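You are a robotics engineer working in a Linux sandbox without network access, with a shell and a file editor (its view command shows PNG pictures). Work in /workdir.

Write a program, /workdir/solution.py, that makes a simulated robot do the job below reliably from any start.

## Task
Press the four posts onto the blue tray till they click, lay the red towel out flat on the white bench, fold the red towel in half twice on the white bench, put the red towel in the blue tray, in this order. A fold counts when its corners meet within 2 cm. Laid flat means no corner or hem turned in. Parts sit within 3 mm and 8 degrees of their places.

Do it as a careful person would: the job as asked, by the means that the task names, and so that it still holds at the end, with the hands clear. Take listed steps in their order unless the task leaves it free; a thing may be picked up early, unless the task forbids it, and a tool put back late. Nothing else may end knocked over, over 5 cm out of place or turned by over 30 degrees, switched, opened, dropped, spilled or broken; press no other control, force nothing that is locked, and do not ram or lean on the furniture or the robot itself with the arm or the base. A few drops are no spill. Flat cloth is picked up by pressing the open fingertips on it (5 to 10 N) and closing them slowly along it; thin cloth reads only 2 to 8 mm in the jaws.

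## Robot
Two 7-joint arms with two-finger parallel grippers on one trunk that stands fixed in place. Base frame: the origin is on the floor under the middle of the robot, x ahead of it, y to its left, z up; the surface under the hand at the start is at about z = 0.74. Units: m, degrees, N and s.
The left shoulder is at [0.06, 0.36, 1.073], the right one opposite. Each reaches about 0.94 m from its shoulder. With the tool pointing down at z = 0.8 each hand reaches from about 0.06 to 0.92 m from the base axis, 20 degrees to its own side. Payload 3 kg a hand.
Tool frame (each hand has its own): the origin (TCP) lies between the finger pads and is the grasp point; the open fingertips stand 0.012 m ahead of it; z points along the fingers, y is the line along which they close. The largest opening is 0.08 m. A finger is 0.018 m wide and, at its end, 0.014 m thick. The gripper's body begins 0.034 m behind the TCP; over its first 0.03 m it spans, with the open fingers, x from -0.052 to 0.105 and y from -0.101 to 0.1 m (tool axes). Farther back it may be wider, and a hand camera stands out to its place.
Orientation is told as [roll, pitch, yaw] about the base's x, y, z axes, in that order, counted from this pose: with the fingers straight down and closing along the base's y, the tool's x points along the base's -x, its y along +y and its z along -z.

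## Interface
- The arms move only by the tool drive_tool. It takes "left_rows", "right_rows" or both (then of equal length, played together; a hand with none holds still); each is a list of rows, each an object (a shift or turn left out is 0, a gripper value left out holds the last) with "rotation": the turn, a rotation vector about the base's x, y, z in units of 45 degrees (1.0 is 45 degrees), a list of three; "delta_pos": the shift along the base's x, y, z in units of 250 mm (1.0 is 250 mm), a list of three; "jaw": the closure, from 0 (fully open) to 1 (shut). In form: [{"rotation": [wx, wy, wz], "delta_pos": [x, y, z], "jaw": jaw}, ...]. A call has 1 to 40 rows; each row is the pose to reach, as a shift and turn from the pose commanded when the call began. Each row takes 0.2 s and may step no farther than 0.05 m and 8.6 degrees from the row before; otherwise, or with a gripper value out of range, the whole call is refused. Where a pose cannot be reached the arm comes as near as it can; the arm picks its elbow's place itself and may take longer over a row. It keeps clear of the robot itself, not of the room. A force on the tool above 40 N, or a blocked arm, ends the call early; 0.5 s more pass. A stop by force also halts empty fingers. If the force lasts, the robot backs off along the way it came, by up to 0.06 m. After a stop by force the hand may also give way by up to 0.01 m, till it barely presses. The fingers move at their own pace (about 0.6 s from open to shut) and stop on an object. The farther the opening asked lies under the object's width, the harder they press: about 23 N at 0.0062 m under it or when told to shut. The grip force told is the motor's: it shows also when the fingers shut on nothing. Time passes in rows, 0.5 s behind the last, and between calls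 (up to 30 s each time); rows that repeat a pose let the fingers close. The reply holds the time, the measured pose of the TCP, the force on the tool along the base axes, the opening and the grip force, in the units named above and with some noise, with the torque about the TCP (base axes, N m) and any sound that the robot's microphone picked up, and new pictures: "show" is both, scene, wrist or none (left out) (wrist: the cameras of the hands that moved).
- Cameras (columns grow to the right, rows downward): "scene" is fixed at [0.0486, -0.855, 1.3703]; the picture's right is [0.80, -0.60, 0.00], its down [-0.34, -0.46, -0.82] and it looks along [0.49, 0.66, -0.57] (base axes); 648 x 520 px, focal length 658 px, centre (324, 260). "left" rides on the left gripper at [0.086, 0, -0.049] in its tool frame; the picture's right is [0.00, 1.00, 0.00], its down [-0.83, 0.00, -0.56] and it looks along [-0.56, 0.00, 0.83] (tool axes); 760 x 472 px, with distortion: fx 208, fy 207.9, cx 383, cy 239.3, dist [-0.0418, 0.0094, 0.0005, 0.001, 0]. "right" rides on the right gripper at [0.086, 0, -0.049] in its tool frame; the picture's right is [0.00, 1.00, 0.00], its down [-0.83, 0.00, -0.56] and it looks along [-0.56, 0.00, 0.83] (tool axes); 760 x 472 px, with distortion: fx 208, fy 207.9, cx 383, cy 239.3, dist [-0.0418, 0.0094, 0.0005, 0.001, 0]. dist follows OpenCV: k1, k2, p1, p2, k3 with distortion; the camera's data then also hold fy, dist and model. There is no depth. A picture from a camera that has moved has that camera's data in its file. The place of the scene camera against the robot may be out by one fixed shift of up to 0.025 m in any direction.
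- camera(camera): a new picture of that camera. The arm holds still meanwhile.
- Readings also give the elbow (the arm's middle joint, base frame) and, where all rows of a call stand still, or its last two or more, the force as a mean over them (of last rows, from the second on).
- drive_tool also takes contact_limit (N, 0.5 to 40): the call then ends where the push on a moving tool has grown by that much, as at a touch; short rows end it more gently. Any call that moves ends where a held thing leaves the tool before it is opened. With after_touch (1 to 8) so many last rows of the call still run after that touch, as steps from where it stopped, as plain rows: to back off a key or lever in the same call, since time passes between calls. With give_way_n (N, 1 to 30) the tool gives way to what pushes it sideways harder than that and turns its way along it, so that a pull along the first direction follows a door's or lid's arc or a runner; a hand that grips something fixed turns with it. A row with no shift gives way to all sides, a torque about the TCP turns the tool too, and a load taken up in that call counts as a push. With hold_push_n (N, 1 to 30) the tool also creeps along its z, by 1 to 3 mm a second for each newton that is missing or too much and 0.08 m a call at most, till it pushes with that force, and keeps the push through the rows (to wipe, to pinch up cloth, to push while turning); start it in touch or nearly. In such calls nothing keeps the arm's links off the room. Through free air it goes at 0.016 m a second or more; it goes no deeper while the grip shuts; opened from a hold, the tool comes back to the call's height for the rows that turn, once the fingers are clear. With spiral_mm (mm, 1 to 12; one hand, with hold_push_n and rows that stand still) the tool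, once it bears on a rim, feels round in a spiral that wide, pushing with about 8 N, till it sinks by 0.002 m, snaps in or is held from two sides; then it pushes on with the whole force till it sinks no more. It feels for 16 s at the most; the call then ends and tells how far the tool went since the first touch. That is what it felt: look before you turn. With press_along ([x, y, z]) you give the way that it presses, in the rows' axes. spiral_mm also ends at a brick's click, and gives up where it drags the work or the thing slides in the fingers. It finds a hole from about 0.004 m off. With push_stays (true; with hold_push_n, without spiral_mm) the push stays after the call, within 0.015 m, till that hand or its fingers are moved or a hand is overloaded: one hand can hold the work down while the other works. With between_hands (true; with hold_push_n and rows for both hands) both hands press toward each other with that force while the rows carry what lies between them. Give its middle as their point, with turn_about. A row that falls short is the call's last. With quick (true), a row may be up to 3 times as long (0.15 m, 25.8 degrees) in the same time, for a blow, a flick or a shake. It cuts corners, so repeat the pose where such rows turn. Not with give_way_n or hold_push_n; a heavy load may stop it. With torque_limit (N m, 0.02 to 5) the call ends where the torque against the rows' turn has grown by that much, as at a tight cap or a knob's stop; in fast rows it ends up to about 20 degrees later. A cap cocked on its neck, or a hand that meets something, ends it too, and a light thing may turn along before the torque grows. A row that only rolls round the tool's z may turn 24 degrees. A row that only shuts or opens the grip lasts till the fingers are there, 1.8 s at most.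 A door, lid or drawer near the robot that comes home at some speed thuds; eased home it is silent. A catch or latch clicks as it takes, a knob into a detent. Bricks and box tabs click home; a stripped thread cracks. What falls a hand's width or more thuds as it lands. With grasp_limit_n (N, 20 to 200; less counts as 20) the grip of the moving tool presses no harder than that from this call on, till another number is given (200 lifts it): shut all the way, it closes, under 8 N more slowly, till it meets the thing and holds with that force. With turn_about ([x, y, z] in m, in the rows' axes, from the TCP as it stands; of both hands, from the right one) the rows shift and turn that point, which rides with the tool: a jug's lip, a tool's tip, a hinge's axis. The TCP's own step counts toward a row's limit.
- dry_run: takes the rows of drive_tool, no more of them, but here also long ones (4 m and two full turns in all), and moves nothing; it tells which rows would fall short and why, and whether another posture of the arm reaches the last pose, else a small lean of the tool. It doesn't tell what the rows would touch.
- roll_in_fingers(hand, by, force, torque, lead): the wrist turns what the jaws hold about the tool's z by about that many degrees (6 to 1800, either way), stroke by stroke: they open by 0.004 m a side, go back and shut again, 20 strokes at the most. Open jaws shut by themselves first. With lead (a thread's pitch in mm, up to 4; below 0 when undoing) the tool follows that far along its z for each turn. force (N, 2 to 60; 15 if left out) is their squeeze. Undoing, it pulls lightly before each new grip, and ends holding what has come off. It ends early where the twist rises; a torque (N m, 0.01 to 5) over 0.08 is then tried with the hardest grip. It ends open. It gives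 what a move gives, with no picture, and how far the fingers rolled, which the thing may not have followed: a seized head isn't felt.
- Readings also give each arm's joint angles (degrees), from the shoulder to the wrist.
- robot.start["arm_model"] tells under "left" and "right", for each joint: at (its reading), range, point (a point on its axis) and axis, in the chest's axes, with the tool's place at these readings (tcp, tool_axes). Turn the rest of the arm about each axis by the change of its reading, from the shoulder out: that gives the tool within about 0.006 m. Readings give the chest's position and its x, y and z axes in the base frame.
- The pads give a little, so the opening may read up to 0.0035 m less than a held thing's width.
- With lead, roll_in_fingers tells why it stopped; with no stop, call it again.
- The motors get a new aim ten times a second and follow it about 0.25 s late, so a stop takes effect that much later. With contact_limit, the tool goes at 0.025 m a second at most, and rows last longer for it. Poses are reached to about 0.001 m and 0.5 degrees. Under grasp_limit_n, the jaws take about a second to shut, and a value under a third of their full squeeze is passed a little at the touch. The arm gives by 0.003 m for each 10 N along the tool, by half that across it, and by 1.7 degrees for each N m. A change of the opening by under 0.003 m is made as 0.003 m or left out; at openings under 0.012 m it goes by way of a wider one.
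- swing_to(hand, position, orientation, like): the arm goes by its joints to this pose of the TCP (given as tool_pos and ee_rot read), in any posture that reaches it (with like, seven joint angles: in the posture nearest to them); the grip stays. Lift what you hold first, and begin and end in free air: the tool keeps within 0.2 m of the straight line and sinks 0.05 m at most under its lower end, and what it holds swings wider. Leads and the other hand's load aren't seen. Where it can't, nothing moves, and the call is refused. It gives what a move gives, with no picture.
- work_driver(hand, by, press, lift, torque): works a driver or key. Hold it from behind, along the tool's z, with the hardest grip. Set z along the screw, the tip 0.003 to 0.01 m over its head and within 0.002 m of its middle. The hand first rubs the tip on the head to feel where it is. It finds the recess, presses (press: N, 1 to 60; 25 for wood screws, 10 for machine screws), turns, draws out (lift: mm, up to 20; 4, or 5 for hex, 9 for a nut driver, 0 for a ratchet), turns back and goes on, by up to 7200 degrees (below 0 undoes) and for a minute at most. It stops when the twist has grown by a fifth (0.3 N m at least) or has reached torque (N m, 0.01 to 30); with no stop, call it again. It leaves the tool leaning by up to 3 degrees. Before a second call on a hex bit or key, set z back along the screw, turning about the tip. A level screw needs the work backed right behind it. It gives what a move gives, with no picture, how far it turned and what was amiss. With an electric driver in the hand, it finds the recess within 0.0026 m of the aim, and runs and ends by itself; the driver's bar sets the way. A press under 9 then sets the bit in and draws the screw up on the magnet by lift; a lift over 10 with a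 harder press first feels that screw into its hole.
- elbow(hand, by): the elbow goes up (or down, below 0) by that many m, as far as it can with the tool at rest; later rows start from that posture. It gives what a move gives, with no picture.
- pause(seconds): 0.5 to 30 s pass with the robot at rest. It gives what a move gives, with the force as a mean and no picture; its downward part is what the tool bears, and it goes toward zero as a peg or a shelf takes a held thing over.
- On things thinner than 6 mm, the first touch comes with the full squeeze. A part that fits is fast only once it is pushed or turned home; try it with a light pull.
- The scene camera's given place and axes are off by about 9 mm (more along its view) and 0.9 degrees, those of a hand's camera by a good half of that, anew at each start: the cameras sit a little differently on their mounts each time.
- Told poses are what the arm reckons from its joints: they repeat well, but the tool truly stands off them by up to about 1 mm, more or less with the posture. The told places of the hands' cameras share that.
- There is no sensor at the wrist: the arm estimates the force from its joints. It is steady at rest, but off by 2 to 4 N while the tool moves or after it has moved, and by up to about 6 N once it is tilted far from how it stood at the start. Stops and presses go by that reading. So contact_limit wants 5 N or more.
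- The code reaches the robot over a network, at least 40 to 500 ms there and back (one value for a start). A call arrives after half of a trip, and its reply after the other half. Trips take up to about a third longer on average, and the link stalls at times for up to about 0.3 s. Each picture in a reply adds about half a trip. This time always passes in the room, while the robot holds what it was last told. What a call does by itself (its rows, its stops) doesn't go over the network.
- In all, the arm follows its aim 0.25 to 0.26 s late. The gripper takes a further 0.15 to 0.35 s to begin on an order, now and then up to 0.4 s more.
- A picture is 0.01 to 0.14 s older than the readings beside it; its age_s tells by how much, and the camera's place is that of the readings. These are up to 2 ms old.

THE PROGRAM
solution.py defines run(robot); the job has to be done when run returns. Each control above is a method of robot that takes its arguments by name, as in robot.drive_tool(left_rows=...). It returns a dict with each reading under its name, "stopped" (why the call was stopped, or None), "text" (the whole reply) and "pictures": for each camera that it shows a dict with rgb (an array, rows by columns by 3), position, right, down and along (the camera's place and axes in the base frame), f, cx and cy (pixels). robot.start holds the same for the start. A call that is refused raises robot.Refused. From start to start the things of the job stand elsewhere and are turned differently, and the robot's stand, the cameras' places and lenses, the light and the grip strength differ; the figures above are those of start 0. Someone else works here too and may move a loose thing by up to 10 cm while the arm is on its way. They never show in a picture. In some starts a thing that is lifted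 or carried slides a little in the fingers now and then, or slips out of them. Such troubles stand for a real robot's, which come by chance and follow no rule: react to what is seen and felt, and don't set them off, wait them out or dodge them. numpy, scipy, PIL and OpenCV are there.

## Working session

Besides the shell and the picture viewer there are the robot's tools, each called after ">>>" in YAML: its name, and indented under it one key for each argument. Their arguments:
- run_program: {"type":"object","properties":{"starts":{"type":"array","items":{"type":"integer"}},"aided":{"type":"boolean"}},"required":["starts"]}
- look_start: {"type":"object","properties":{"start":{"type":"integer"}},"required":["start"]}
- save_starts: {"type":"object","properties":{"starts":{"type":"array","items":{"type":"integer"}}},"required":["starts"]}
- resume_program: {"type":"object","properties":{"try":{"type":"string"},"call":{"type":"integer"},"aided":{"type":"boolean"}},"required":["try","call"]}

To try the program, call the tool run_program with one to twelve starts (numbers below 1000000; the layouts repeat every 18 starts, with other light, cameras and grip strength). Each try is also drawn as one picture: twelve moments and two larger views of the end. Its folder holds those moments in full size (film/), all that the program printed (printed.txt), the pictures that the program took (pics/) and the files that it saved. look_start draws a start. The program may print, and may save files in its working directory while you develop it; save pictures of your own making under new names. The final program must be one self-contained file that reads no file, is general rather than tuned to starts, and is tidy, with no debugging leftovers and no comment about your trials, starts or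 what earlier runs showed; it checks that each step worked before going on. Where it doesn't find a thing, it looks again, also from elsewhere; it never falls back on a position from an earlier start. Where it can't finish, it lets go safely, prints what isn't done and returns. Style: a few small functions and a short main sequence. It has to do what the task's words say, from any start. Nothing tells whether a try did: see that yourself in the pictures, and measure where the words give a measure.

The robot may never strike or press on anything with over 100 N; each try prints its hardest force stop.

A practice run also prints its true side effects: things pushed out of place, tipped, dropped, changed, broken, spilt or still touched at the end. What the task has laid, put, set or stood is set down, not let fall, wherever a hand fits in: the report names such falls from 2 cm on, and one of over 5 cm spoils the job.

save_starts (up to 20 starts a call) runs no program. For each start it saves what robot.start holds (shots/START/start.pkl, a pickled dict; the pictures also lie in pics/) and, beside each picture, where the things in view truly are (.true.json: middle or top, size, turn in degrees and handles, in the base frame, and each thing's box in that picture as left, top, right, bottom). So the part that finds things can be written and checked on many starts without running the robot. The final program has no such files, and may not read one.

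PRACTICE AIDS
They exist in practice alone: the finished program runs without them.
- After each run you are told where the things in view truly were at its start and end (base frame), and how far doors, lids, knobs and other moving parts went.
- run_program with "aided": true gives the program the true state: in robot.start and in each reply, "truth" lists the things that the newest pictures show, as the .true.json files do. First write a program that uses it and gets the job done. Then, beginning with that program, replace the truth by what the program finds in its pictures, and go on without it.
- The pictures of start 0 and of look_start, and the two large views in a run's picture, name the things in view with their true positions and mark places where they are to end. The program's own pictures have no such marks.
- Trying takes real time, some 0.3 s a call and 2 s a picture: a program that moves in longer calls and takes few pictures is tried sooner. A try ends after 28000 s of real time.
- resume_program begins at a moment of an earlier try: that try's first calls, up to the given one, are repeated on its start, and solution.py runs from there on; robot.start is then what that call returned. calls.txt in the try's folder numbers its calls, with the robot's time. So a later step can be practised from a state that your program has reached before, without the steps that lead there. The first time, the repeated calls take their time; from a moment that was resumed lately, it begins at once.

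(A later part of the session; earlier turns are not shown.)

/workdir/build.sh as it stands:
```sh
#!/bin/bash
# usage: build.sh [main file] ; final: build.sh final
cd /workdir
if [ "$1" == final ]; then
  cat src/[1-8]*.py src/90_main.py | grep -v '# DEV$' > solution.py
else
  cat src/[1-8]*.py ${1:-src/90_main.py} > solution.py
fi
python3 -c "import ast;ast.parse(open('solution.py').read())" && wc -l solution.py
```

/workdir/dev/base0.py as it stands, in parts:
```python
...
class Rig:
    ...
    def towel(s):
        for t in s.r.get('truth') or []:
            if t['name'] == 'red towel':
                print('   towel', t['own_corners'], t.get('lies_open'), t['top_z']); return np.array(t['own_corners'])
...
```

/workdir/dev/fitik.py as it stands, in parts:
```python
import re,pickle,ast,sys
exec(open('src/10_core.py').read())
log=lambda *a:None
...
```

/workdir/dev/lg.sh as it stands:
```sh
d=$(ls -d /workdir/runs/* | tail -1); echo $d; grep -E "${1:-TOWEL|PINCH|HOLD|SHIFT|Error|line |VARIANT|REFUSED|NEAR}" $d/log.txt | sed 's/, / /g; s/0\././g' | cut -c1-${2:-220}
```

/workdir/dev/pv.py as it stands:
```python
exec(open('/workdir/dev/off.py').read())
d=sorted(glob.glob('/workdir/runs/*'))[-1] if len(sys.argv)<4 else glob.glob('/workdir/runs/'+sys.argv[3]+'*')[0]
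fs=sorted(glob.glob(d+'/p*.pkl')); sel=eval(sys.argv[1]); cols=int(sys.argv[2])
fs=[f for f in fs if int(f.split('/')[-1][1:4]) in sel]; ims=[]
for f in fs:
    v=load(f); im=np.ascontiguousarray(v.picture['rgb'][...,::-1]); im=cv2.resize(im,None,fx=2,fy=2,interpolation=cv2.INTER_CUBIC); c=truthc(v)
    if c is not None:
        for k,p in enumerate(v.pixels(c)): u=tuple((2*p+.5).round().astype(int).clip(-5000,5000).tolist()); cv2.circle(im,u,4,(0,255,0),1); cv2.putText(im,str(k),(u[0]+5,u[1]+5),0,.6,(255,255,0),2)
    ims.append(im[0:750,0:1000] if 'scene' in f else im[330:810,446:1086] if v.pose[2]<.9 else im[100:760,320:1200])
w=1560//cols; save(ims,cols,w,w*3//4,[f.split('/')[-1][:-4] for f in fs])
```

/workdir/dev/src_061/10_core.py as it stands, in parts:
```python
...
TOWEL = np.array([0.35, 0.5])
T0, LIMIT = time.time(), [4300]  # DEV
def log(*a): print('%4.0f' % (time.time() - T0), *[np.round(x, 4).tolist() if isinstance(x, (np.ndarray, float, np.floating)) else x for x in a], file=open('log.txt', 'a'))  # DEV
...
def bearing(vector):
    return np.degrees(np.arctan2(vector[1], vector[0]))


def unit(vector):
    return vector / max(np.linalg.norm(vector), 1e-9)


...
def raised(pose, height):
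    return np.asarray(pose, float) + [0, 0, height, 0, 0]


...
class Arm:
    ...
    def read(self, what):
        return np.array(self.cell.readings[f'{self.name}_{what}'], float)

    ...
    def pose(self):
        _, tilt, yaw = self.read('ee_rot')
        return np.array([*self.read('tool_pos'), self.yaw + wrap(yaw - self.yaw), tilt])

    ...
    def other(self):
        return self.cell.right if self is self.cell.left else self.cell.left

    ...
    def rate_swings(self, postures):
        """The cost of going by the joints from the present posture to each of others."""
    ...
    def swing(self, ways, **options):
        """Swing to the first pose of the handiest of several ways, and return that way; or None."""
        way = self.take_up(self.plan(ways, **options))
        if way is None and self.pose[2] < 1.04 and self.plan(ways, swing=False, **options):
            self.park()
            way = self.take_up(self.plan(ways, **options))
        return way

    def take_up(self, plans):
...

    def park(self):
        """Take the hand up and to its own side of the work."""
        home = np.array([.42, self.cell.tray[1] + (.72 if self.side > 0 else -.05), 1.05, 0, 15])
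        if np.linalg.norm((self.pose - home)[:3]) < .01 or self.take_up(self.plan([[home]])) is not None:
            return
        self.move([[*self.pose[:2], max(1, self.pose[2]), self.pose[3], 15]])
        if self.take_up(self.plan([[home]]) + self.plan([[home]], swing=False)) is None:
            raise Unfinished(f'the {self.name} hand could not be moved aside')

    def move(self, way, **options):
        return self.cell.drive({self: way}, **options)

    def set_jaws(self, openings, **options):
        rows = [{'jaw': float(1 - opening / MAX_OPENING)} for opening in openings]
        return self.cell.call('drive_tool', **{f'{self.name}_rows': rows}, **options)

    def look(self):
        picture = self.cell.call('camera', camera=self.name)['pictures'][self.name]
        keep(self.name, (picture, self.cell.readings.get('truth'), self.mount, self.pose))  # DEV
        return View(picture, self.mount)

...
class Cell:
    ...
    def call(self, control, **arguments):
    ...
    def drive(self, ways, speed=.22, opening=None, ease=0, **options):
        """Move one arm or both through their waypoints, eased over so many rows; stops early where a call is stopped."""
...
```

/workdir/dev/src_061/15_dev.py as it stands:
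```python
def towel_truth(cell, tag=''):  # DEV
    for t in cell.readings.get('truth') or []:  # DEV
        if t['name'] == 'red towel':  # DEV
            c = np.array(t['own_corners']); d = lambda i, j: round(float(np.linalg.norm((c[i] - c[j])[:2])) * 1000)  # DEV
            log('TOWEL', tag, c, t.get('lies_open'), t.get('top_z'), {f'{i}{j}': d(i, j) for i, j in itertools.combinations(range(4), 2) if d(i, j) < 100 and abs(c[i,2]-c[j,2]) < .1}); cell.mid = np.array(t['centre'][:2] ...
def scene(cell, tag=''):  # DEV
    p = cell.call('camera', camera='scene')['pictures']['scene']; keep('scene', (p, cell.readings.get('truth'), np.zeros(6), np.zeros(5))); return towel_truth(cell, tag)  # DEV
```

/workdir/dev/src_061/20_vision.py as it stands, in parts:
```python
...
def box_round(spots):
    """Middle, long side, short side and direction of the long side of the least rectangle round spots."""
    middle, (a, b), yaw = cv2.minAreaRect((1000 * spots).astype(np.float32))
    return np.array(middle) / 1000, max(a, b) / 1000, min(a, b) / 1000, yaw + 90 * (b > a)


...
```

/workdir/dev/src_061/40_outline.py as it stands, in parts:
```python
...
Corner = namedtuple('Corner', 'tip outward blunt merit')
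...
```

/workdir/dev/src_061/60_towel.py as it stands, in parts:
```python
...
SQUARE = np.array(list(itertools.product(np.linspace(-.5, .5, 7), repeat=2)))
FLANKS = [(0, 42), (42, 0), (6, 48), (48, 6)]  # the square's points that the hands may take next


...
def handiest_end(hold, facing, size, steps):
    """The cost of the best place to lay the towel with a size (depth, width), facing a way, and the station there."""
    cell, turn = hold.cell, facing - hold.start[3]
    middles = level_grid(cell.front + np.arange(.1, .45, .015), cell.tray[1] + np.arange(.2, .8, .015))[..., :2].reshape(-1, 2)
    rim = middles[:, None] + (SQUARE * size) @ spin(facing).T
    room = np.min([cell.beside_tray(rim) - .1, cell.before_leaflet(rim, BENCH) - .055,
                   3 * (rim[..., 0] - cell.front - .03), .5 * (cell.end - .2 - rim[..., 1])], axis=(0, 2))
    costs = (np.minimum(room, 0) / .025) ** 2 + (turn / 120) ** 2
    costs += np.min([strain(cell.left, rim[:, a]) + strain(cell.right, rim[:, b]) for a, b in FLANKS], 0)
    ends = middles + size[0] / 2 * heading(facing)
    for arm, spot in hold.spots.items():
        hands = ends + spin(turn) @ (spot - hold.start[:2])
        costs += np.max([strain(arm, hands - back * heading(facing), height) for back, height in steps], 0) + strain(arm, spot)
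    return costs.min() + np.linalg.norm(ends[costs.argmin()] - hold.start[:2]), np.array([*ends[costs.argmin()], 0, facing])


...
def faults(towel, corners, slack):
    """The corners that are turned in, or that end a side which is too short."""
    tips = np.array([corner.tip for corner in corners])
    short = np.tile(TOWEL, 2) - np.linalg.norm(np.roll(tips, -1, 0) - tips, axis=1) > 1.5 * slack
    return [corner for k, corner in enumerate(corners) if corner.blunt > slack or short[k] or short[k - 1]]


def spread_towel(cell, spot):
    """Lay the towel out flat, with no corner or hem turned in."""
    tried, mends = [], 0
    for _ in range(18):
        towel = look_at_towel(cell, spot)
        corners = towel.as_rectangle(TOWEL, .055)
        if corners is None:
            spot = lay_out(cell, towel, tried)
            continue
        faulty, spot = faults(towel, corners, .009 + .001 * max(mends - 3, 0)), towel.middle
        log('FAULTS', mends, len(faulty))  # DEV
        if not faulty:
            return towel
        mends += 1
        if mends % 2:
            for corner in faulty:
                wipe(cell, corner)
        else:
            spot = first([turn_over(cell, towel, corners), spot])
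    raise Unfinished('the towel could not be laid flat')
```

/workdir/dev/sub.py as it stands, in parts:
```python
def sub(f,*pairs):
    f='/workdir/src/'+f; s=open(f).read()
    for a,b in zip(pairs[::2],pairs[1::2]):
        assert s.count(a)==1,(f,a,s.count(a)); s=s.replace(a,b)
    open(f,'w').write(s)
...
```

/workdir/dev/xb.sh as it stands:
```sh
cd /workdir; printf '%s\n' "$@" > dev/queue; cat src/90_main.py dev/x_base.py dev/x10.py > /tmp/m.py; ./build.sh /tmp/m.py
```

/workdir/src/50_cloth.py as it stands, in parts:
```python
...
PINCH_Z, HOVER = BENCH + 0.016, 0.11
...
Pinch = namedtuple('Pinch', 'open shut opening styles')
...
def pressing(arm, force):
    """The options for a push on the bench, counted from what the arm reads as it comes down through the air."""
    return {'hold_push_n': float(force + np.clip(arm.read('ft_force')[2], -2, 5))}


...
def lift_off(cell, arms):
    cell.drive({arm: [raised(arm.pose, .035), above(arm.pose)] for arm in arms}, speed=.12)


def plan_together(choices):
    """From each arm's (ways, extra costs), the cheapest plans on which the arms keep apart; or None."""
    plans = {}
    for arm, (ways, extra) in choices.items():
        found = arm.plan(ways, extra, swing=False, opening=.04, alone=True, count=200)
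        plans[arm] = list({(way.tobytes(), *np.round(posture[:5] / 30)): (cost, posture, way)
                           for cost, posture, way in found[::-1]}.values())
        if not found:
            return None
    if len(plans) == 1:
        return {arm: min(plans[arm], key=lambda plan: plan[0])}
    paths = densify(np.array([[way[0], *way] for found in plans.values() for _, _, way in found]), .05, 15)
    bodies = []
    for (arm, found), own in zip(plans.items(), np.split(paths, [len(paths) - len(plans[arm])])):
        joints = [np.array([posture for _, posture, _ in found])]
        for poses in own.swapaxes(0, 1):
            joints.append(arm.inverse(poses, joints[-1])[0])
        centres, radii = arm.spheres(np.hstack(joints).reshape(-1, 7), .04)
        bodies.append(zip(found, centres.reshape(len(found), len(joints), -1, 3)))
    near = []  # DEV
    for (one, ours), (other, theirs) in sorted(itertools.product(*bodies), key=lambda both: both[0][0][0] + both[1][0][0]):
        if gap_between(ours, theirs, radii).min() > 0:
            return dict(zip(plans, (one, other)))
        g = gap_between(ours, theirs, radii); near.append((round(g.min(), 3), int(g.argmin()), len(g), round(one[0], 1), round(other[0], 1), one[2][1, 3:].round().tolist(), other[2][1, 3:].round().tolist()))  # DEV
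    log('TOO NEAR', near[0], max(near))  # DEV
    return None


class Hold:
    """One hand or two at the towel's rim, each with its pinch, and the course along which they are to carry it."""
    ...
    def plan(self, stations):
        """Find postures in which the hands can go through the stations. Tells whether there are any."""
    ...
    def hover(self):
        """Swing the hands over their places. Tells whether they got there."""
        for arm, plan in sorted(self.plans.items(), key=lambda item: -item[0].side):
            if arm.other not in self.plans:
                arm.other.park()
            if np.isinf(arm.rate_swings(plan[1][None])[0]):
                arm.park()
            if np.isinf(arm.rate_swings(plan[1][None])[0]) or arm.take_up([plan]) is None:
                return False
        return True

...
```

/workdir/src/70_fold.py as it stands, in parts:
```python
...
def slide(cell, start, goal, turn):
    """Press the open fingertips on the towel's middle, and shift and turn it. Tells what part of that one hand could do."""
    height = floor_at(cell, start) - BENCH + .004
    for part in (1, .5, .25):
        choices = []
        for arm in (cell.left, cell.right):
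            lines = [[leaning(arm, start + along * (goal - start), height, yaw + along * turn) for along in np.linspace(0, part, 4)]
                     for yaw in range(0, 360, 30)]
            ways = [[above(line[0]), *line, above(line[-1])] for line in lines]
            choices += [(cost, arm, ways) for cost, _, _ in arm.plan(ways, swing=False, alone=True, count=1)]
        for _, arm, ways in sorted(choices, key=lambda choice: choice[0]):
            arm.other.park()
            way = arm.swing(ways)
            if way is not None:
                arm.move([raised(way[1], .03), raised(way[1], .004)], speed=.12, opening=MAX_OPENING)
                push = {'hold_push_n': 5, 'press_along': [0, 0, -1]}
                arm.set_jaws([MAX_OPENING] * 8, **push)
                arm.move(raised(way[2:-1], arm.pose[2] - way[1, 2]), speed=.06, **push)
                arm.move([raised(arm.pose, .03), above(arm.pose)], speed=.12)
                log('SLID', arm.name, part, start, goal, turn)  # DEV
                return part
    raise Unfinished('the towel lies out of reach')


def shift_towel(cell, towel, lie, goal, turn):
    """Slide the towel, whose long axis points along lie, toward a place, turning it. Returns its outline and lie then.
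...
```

```bash
cd /workdir; awk '($1>=3935 && $1<=3972) || ($1>=4208 && $1<=4245)' runs/061_start31/log.txt | grep -v -E "plan|stops so" | sed 's/, / /g; s/0\././g' | cut -c1-170; grep -A6 -m1 "HOLD \['right'\] \[0.3245" runs/061_start18/log.txt | cut -c1-200; grep -c REFUSED runs/061*/log.txt
```

```text
3937   t 1136.9 right [.4783 .1873 .8697 6.1 -7.2] F [-1.9 -.2 3.3] w .0798 .1 q [57.0 35.0 -5.0 101.0 6.0 37.0 -12.0]
3940   t 1138.9 right [.4855 .1993 .7639 6.0 -7.3] F [-1.2 .2 4.2] w .0798 .0 q [56.0 49.0 -3.0 94.0 7.0 3.0 -12.0]
3943   t 1141.3 right [.4855 .1997 .7631 6.0 -7.4] F [-.7 .6 4.9] w .0798 .1 q [56.0 5.0 -3.0 94.0 7.0 3.0 -12.0]
3964   t 1146.3 right [.5494 -.0328 .7565 29.7 .0] F [.1 2.9 4.6] w .0798 .0 q [44.0 38.0 -1.0 116.0 13.0 27.0 -5.0]
3970   t 1148.3 right [.549 -.0321 .8648 29.8 .2] F [-.8 3.0 1.9] w .0798 .1 q [46.0 24.0 -12.0 119.0 9.0 38.0 -2.0]
3970 SLID right 1 [.4855 .1995] [.549 -.032] -3.0159
3972   t 115.6 right [.4192 -.389 1.0506 .1 14.9] F [1.6 .2 2.8] w .0798 .2 q [1.0 -22.0 -4.0 143.0 -2.0 74.0 -2.0]
4208 TOWEL seen [[.525 -.206 .778] [.529 -.194 .772] [.525 -.195 .771] [.516 -.202 .774]] .25 .778 {'01': 13 '02': 11 '03': 10 '12': 4 '13': 15 '23': 11}
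4208 INSIDE .0449 -6.4634
4212   t 1211.8 right [.4727 -.3356 .8753 -3.1 .0] F [-1.2 .8 1.7] w .0388 .2 q [7.0 -.0 -4.0 154.0 .0 26.0 33.0]
4217   t 1213.8 right [.4736 -.3352 .7689 329.9 .2] F [.1 .7 3.5] w .0801 .0 q [1.0 2.0 -5.0 151.0 11.0 1.0 26.0]
4224   t 1216.2 right [.4732 -.3358 .767 329.9 .2] F [.9 1.2 3.6] w .0801 .0 q [1.0 2.0 -4.0 151.0 11.0 9.0 25.0]
4238   t 1218.8 right [.4975 -.3386 .7623 266.3 -.3] F [-2.4 1.4 2.4] w .0801 .1 q [25.0 24.0 -16.0 145.0 3.0 13.0 75.0]
4243   t 122.8 right [.497 -.3383 .8718 266.6 -.4] F [1.5 1.4 1.6] w .0801 .1 q [38.0 4.0 -34.0 15.0 4.0 27.0 93.0]
4243 SLID right 1 [.4731 -.3354] [.4976 -.3388] -63.4865
 723 HOLD ['right'] [0.3245, 0.2862, 0.0, 153.1753] [0.3891, 0.3576, 0.003, 105.0] [0.3444]
 723 plan left 15 14 14 14 0.221 q [-3.0, -22.0, 10.0, 142.0, 6.0, 74.0, 4.0]
 730   t 273.6 left [0.4196, 0.3021, 1.0497, -0.1, 14.9] F [0.1, -0.6, -1.6] w 0.0445 0.1 q [-2.0, -22.0, 10.0, 142.0, 5.0, 74.0, 4.0]
 730 plan left 60 50 50 39 0.2249 q [12.0, 16.0, 13.0, 97.0, 7.0, 90.0, 24.0]
 733   t 275.9 left [0.5531, 0.1091, 1.0573, 0.1, 25.0] F [-0.4, 1.3, -1.1] w 0.0445 0.1 q [11.0, 16.0, 14.0, 97.0, 6.0, 90.0, 24.0]
 734 kept 26 left
 734 TOWEL seen [[0.31, 0.298, 0.741], [0.459, 0.186, 0.76], [0.504, -0.112, 0.741], [0.54, 0.12, 0.75]] 0.35 0.772 {}
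runs/061_start18/log.txt:1
runs/061_start21/log.txt:0
runs/061_start22/log.txt:0
runs/061_start24/log.txt:0
runs/061_start25/log.txt:0
runs/061_start27/log.txt:0
runs/061_start28/log.txt:0
runs/061_start29/log.txt:0
runs/061_start31/log.txt:0
runs/061_start32/log.txt:2
runs/061_start33/log.txt:0
runs/061_start34/log.txt:0
```

```bash
cd /workdir; python3 - <<'E'
exec(open('/workdir/dev/sub.py').read())
sub('70_fold.py',"push = {'hold_push_n': 5, 'press_along': [0, 0, -1]}","push = {**pressing(arm, 5), 'press_along': [0, 0, -1]}")
sub('10_core.py','''    def park(self):
        """Take the hand up and to its own side of the work."""
        home = np.array([.42, self.cell.tray[1] + (.72 if self.side > 0 else -.05), 1.05, 0, 15])
        if np.linalg.norm((self.pose - home)[:3]) < .01 or self.take_up(self.plan([[home]])) is not None:
            return
        self.move([[*self.pose[:2], max(1, self.pose[2]), self.pose[3], 15]])
        if self.take_up(self.plan([[home]]) + self.plan([[home]], swing=False)) is None:
''','''    def reach(self, plan):
        """Swing into a planned posture, at once or by way of a high place. Tells whether it got there."""
        for via in (None, self.home, np.array([*(self.home + plan[2][0])[:2] / 2, *self.home[2:]])):
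            if via is not None:
                self.swing([[via]])
            if np.isfinite(self.rate_swings(plan[1][None])[0]) and self.take_up([plan]) is not None:
                return True
        return False

    @property
    def home(self):
        return np.array([.42, self.cell.tray[1] + (.72 if self.side > 0 else -.05), 1.05, 0, 15])

    def park(self):
        """Take the hand up and to its own side of the work."""
        if np.linalg.norm((self.pose - self.home)[:3]) < .01 or self.take_up(self.plan([[self.home]])) is not None:
            return
        self.move([[*self.pose[:2], max(1, self.pose[2]), self.pose[3], 15]])
        if self.take_up(self.plan([[self.home]]) + self.plan([[self.home]], swing=False)) is None:
''')
sub('50_cloth.py','''    """From each arm's (ways, extra costs), the cheapest plans on which the arms keep apart; or None."""''',
'''    """From each arm's (ways, extra costs), the cheapest plans on which the arms keep apart; or None.
    An arm that is given no ways counts as parked."""''',
'''    if len(plans) == 1:
        return {arm: min(plans[arm], key=lambda plan: plan[0])}
''','''    if len(plans) == 1:
        plans[arm.other] = arm.other.plan([[arm.other.home] * len(ways[0])], swing=False, alone=True, count=1)
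''','''np.split(paths, [len(paths) - len(plans[arm])])''','''np.split(paths, [len(plans[next(iter(plans))])])''',
'''            return dict(zip(plans, (one, other)))''','''            return dict(zip(choices, (one, other)))''',
'''            if np.isinf(arm.rate_swings(plan[1][None])[0]):
                arm.park()
            if np.isinf(arm.rate_swings(plan[1][None])[0]) or arm.take_up([plan]) is None:
                return False
''','''            if not arm.reach(plan):
                return False
''')
sub('60_towel.py','''FLANKS = [(0, 42), (42, 0), (6, 48), (48, 6)]  # the square's points that the hands may take next
''','''# The square's points that the hands may take next: of the open towel, and of one that is drawn out from a corner.
FLANKS, SPINE = [(0, 42), (42, 0), (6, 48), (48, 6)], [(3, 45), (45, 3)]
''','''for a, b in FLANKS], 0)''','''for a, b in (FLANKS if size is TOWEL else SPINE)], 0)''',
'''    for _ in range(18):''','''    for _ in range(24):''',
'''        faulty, spot = faults(''','''        if towel.rim[:, 0].min() < cell.front + .008:
            goal = box_round(towel.rim)[0] + [cell.front + .03 - min(corner.tip[0] for corner in corners), 0]
            spot = shift_towel(cell, towel, box_round(towel.rim)[3], goal, 0)[0].middle
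            continue
        faulty, spot = faults(''')
E
cat >> dev/x10.py <<'E'
def inch(cell, spot, shift, force=5, wide=.06):
    d, g = unit(shift), np.linalg.norm(shift); way = bearing(d)
    pinch = Pinch((0, 0), (0, 0), wide, [(turn, tilt, abs(tilt) / 25) for turn in (-90, 90) for tilt in (0, -15, 15)])
    holds = [Hold(cell, {arm: (Corner(spot, way, 0, 1), pinch)}, way) for arm in (cell.left, cell.right)]
    hold = min((h for h in holds if h.plan([h.start + [*shift, .003, 0]])), key=lambda h: h.cost)
    hold.hover(); arm, = hold.plans; pose = hold.plans[arm][2][1]
    arm.move([raised(pose, .03), raised(pose, .006)], speed=.1, opening=wide)
    push = pressing(arm, force)
    rows = [(0, 0)] * 5 + [(p / 2, p) for p in (.33, .66, 1, 1)] + [(1 - p / 2, p) for p in (.66, .33, 0, 0)]
    cell.call('drive_tool', **{f'{arm.name}_rows': [{'jaw': float(1 - (wide - c * g) / .08), 'delta_pos': [*(m * shift / .25).tolist(), 0.]} for m, c in rows]}, **push)
    lift_off(cell, [arm]); arm.look(); log('INCH', spot, shift); return towel_truth(cell, 'inched')
def i1(cell):
    LIMIT[0] = 330
    c = scene(cell, 'before')
    c = inch(cell, c[3, :2] + [-.05, -.02], np.array([.015, .0]))
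    c = inch(cell, c[2, :2] + [.018, -.05], np.array([0, .015]))
    c = inch(cell, c[2, :2] + [.018, -.05], np.array([0, -.015]))
    c = inch(cell, c[3, :2] + [-.04, -.04], np.array([.01, .01]))
E
grep -n "" runs/062_start1/calls.txt | sed -n '188,200p' | cut -c1-140; bash dev/xb.sh "i1, {}"
```

```text
188:188 372.6 s drive_tool
189:189 372.7 s camera
190:190 375.3 s drive_tool
191:191 375.4 s camera
192:192 375.6 s camera
193:193 378.4 s swing_to
194:194 383.1 s swing_to
195:195 383.3 s camera
196:196 388.0 s swing_to
197:197 390.4 s swing_to
198:198 390.5 s camera
199:199 390.8 s camera
200:200 392.2 s drive_tool
1703 solution.py
```

>>> resume_program:
  try: "062_start1"
  call: 192
  aided: true

```text
start 1: the program ran to its end; ended at 427 s after 21 calls; force stops 0; side effects: none; picture: runs/063_start1/film.png
truly, at the start (base frame, m): blue tray middle [0.63, -0.227, 0.755], turned 88.0 degrees; yellow post middle [0.491, 0.0, 0.75], turned -133.0 degrees; yellow post middle [0.749, 0.073, 0.75], turned 139.0 degrees; yellow post middle [0.622, 0.064, 0.75], turned -41.0 degrees; yellow post middle [0.4, -0.058, 0.75], turned 81.0 degrees; red towel middle [0.621, 0.287, 0.761], its own corners [[0.538, 0.173, 0.741], [0.605, 0.211, 0.742], [0.756, 0.262, 0.741], [0.588, 0.446, 0.741]], 24% lying open; white bench top [0.693, 0.17, 0.74], turned 90.0 degrees; towel tray top [0.63, -0.227, 0.745], turned 88.0 degrees; leaflet middle [0.914, -0.182, 0.873], turned -89.0 degrees
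truly, at the end (base frame, m): blue tray middle [0.631, -0.226, 0.755], turned 88.0 degrees; yellow post middle [0.782, -0.344, 0.784], turned -139.0 degrees; yellow post middle [0.474, -0.336, 0.784], turned 48.0 degrees; yellow post middle [0.48, -0.108, 0.784], turned 119.0 degrees; yellow post middle [0.788, -0.116, 0.784], turned 138.0 degrees; red towel middle [0.603, 0.218, 0.742], its own corners [[0.789, 0.333, 0.746], [0.436, 0.352, 0.743], [0.438, 0.349, 0.746], [0.774, 0.33, 0.743]], 50% lying open; white bench top [0.693, 0.17, 0.74], turned 90.0 degrees; towel tray top [0.631, -0.226, 0.745], turned 88.0 degrees
FAILED
```

```bash
cd /workdir; bash dev/lg.sh 'TOWEL|INCH|HOLD|Error|line |stopped'; python3 dev/pv.py 'range(2,7)' 2
```

```text
/workdir/runs/063_start1
 191 TOWEL before [[.769 .337 .747] [.418 .34 .744] [.422 .34 .749] [.753 .332 .743]] .5 .758 {'03': 17 '12': 4}
 192 HOLD ['left'] [.703 .312 .0 .0] [.718 .312 .003 .0] [.0]
 192 HOLD ['right'] [.703 .312 .0 .0] [.718 .312 .003 .0] None
 237 INCH [.703 .312] [.015 .0]
 237 TOWEL inched [[.784 .336 .746] [.434 .351 .744] [.436 .348 .749] [.769 .332 .743]] .5 .758 {'03': 16 '12': 4}
 237 HOLD ['left'] [.454 .298 .0 9.0] [.454 .313 .003 9.0] [.6]
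 237 HOLD ['right'] [.454 .298 .0 9.0] [.454 .313 .003 9.0] [.0]
 283 INCH [.454 .298] [.0 .015]
 283 TOWEL inched [[.789 .333 .746] [.437 .365 .743] [.44 .362 .746] [.775 .33 .743]] .5 .758 {'03': 14 '12': 4}
 283 HOLD ['left'] [.458 .312 .0 -9.0] [.458 .297 .003 -9.0] [.6]
 284 HOLD ['right'] [.458 .312 .0 -9.0] [.458 .297 .003 -9.0] [.0]
 318 INCH [.458 .312] [.0 -.015]
 318 TOWEL inched [[.789 .333 .746] [.436 .352 .743] [.438 .349 .746] [.774 .33 .743]] .5 .758 {'03': 15 '12': 4}
 318 HOLD ['left'] [.734 .29 .0 45.0] [.744 .3 .003 45.0] [.0]
 318 HOLD ['right'] [.734 .29 .0 45.0] [.744 .3 .003 45.0] None
  File "solution.py" line 1648 in run
  File "solution.py" line 1655 in experiment
  File "solution.py" line 1703 in i1
  File "solution.py" line 1695 in inch
  File "solution.py" line 294 in call
    if time.time() - T0 > LIMIT[0]: raise TimeoutError('real time is up')  # DEV
TimeoutError: real time is up
```

View /workdir/v/a.png

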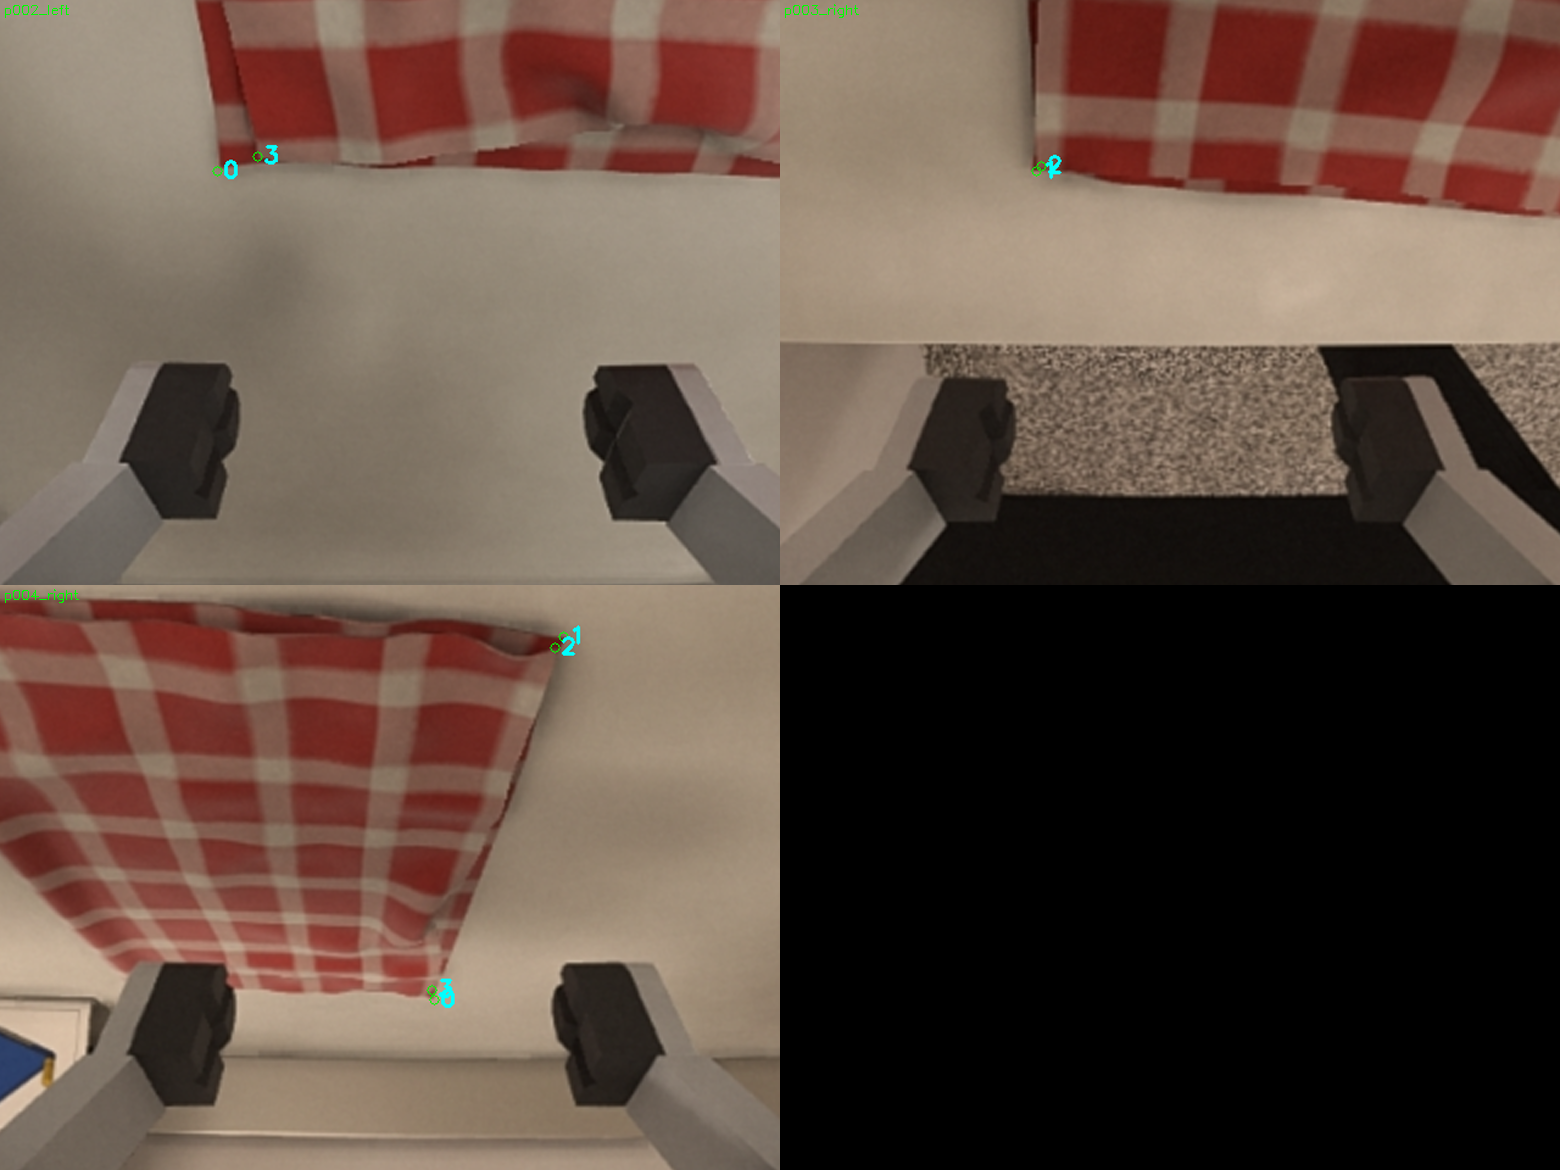

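```bash
cd /workdir; cat >> dev/x10.py <<'E'
def t1(cell, moves):
    LIMIT[0] = time.time() - T0 + 250
    c = scene(cell, 'before'); arms = {cell.left: 1, cell.right: -1}
    for back, inset, apart, force in moves:
        spots = {cell.left: c[0, :2] + [-inset, -back], cell.right: c[1, :2] + [inset, -back]}
        P = {a: np.array([*spots[a], PINCH_Z, *a.pose[3:]]) for a in arms}
        cell.drive({a: [raised(p, .04)] * 3 + [raised(p, .007)] for a, p in P.items()}, speed=.12, opening=0)
        for a in arms: a.set_jaws([0] * 7, **pressing(a, force))
        cell.drive({a: [a.pose + [s * apart, 0, 0, 0, 0]] * 2 for a, s in arms.items()}, speed=.02)
        scene(cell, 'drawn')
        lift_off(cell, arms)
        for a in arms: a.look()
        c = towel_truth(cell, 'free')
E
bash dev/xb.sh "t1, {'moves':[(.025,.035,.008,4),(.025,.035,.012,4)]}"
```

```text
1716 solution.py
```

>>> resume_program:
  try: "062_start1"
  call: 192
  aided: true

```text
start 1: the program ran to its end; ended at 396 s after 17 calls; force stops 0; side effects: none; picture: runs/064_start1/film.png
truly, at the start (base frame, m): blue tray middle [0.63, -0.227, 0.755], turned 88.0 degrees; yellow post middle [0.491, 0.0, 0.75], turned -133.0 degrees; yellow post middle [0.749, 0.073, 0.75], turned 139.0 degrees; yellow post middle [0.622, 0.064, 0.75], turned -41.0 degrees; yellow post middle [0.4, -0.058, 0.75], turned 81.0 degrees; red towel middle [0.621, 0.287, 0.761], its own corners [[0.538, 0.173, 0.741], [0.605, 0.211, 0.742], [0.756, 0.262, 0.741], [0.588, 0.446, 0.741]], 24% lying open; white bench top [0.693, 0.17, 0.74], turned 90.0 degrees; towel tray top [0.63, -0.227, 0.745], turned 88.0 degrees; leaflet middle [0.914, -0.182, 0.873], turned -89.0 degrees
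truly, at the end (base frame, m): blue tray middle [0.631, -0.226, 0.755], turned 88.0 degrees; yellow post middle [0.782, -0.344, 0.784], turned -139.0 degrees; yellow post middle [0.474, -0.336, 0.784], turned 48.0 degrees; yellow post middle [0.48, -0.108, 0.784], turned 119.0 degrees; yellow post middle [0.788, -0.116, 0.784], turned 138.0 degrees; red towel middle [0.593, 0.214, 0.742], its own corners [[0.773, 0.337, 0.745], [0.416, 0.341, 0.743], [0.413, 0.336, 0.748], [0.769, 0.331, 0.746]], 51% lying open; white bench top [0.693, 0.17, 0.74], turned 90.0 degrees; towel tray top [0.631, -0.226, 0.745], turned 88.0 degrees
```

```bash
cd /workdir; bash dev/lg.sh 'TOWEL| t |Error|line |stopped' 150; python3 dev/pv.py '(3,4,6,7)' 2
```

```text
/workdir/runs/064_start1
   2 TOWEL before [[.769 .337 .747] [.418 .34 .744] [.422 .34 .749] [.753 .332 .743]] .5 .758 {'03': 17 '12': 4}
   7   t 378.2 left [.7342 .312 .7636 179.9 4.5] F [-1.4 -.8 -.6] w .0 18.1 q [-13.0 49.0 18.0 98.0 -26.0 33.0 -16.0]
   7   t 378.2 right [.4533 .3154 .7626 -.8 -21.8] F [-.4 -.4 -.1] w .0 28.8 q [6.0 64.0 4.0 67.0 -34.0 44.0 86.0]
  16   t 38.3 left [.7351 .3119 .7555 179.9 4.5] F [-1.6 .3 2.6] w .0 18.3 q [-13.0 5.0 18.0 97.0 -26.0 33.0 -16.0]
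  23   t 382.3 right [.4557 .3148 .7573 -.9 -21.8] F [-1.0 -2.2 4.3] w .0 28.4 q [6.0 64.0 4.0 67.0 -34.0 43.0 86.0]
  29   t 383.7 left [.7422 .3129 .7552 179.9 4.4] F [-1.4 .2 3.5] w .0 17.9 q [-13.0 51.0 18.0 95.0 -26.0 34.0 -16.0]
  29   t 383.7 right [.4495 .3144 .7574 -.9 -21.7] F [.6 -.3 3.2] w .0 28.6 q [6.0 64.0 4.0 68.0 -34.0 43.0 86.0]
  30 TOWEL drawn [[.773 .337 .745] [.414 .339 .743] [.42 .339 .755] [.76 .336 .743]] .5 .758 {'03': 13 '12': 6}
  36   t 385.6 left [.7345 .3126 .8647 179.9 4.6] F [.3 .5 -1.3] w .0 18.4 q [-18.0 38.0 24.0 101.0 -22.0 41.0 -163.0]
  36   t 385.6 right [.4044 .3152 .8659 -.7 -21.6] F [-.8 -.8 .5] w .0 28.4 q [62.0 48.0 6.0 8.0 -33.0 48.0 87.0]
  39 TOWEL free [[.772 .337 .746] [.415 .34 .743] [.417 .338 .749] [.76 .332 .744]] .5 .758 {'03': 13 '12': 3}
  43   t 388.3 left [.7369 .3113 .7633 179.9 4.6] F [.7 1.0 -1.4] w .0 18.9 q [-14.0 49.0 19.0 97.0 -27.0 34.0 -159.0]
  43   t 388.3 right [.4496 .3153 .7633 -.7 -21.6] F [-1.1 -.8 .0] w .0 28.5 q [6.0 63.0 3.0 68.0 -33.0 44.0 86.0]
  51   t 39.3 left [.7379 .3114 .7551 18.0 4.6] F [-.1 1.0 2.5] w .0 18.0 q [-14.0 5.0 19.0 96.0 -27.0 33.0 -159.0]
  59   t 392.3 right [.4529 .3156 .7573 -.7 -21.6] F [-1.8 -.5 4.6] w .0 29.1 q [6.0 64.0 3.0 66.0 -33.0 44.0 85.0]
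  69   t 393.9 left [.7484 .3115 .7549 18.0 4.3] F [-3.7 1.4 4.1] w .0 18.3 q [-14.0 52.0 19.0 93.0 -27.0 35.0 -16.0]
  69   t 393.9 right [.4429 .3152 .7572 -.9 -21.8] F [2.7 -3.1 4.5] w .0 29.0 q [61.0 63.0 3.0 69.0 -33.0 43.0 87.0]
  71 TOWEL drawn [[.775 .337 .743] [.414 .34 .741] [.412 .336 .75] [.771 .335 .744]] .51 .753 {'03': 4 '12': 4}
  77   t 395.9 left [.7417 .3116 .8631 18.0 4.4] F [-.5 1.5 -1.4] w .0 18.2 q [-18.0 39.0 24.0 99.0 -23.0 42.0 -162.0]
  77   t 395.9 right [.3967 .3153 .865 -.7 -21.6] F [-.8 -1.1 .2] w .0 28.9 q [63.0 47.0 5.0 81.0 -32.0 48.0 88.0]
  80 TOWEL free [[.773 .337 .745] [.416 .341 .743] [.413 .336 .748] [.769 .331 .746]] .51 .753 {'03': 7 '12': 6}
```

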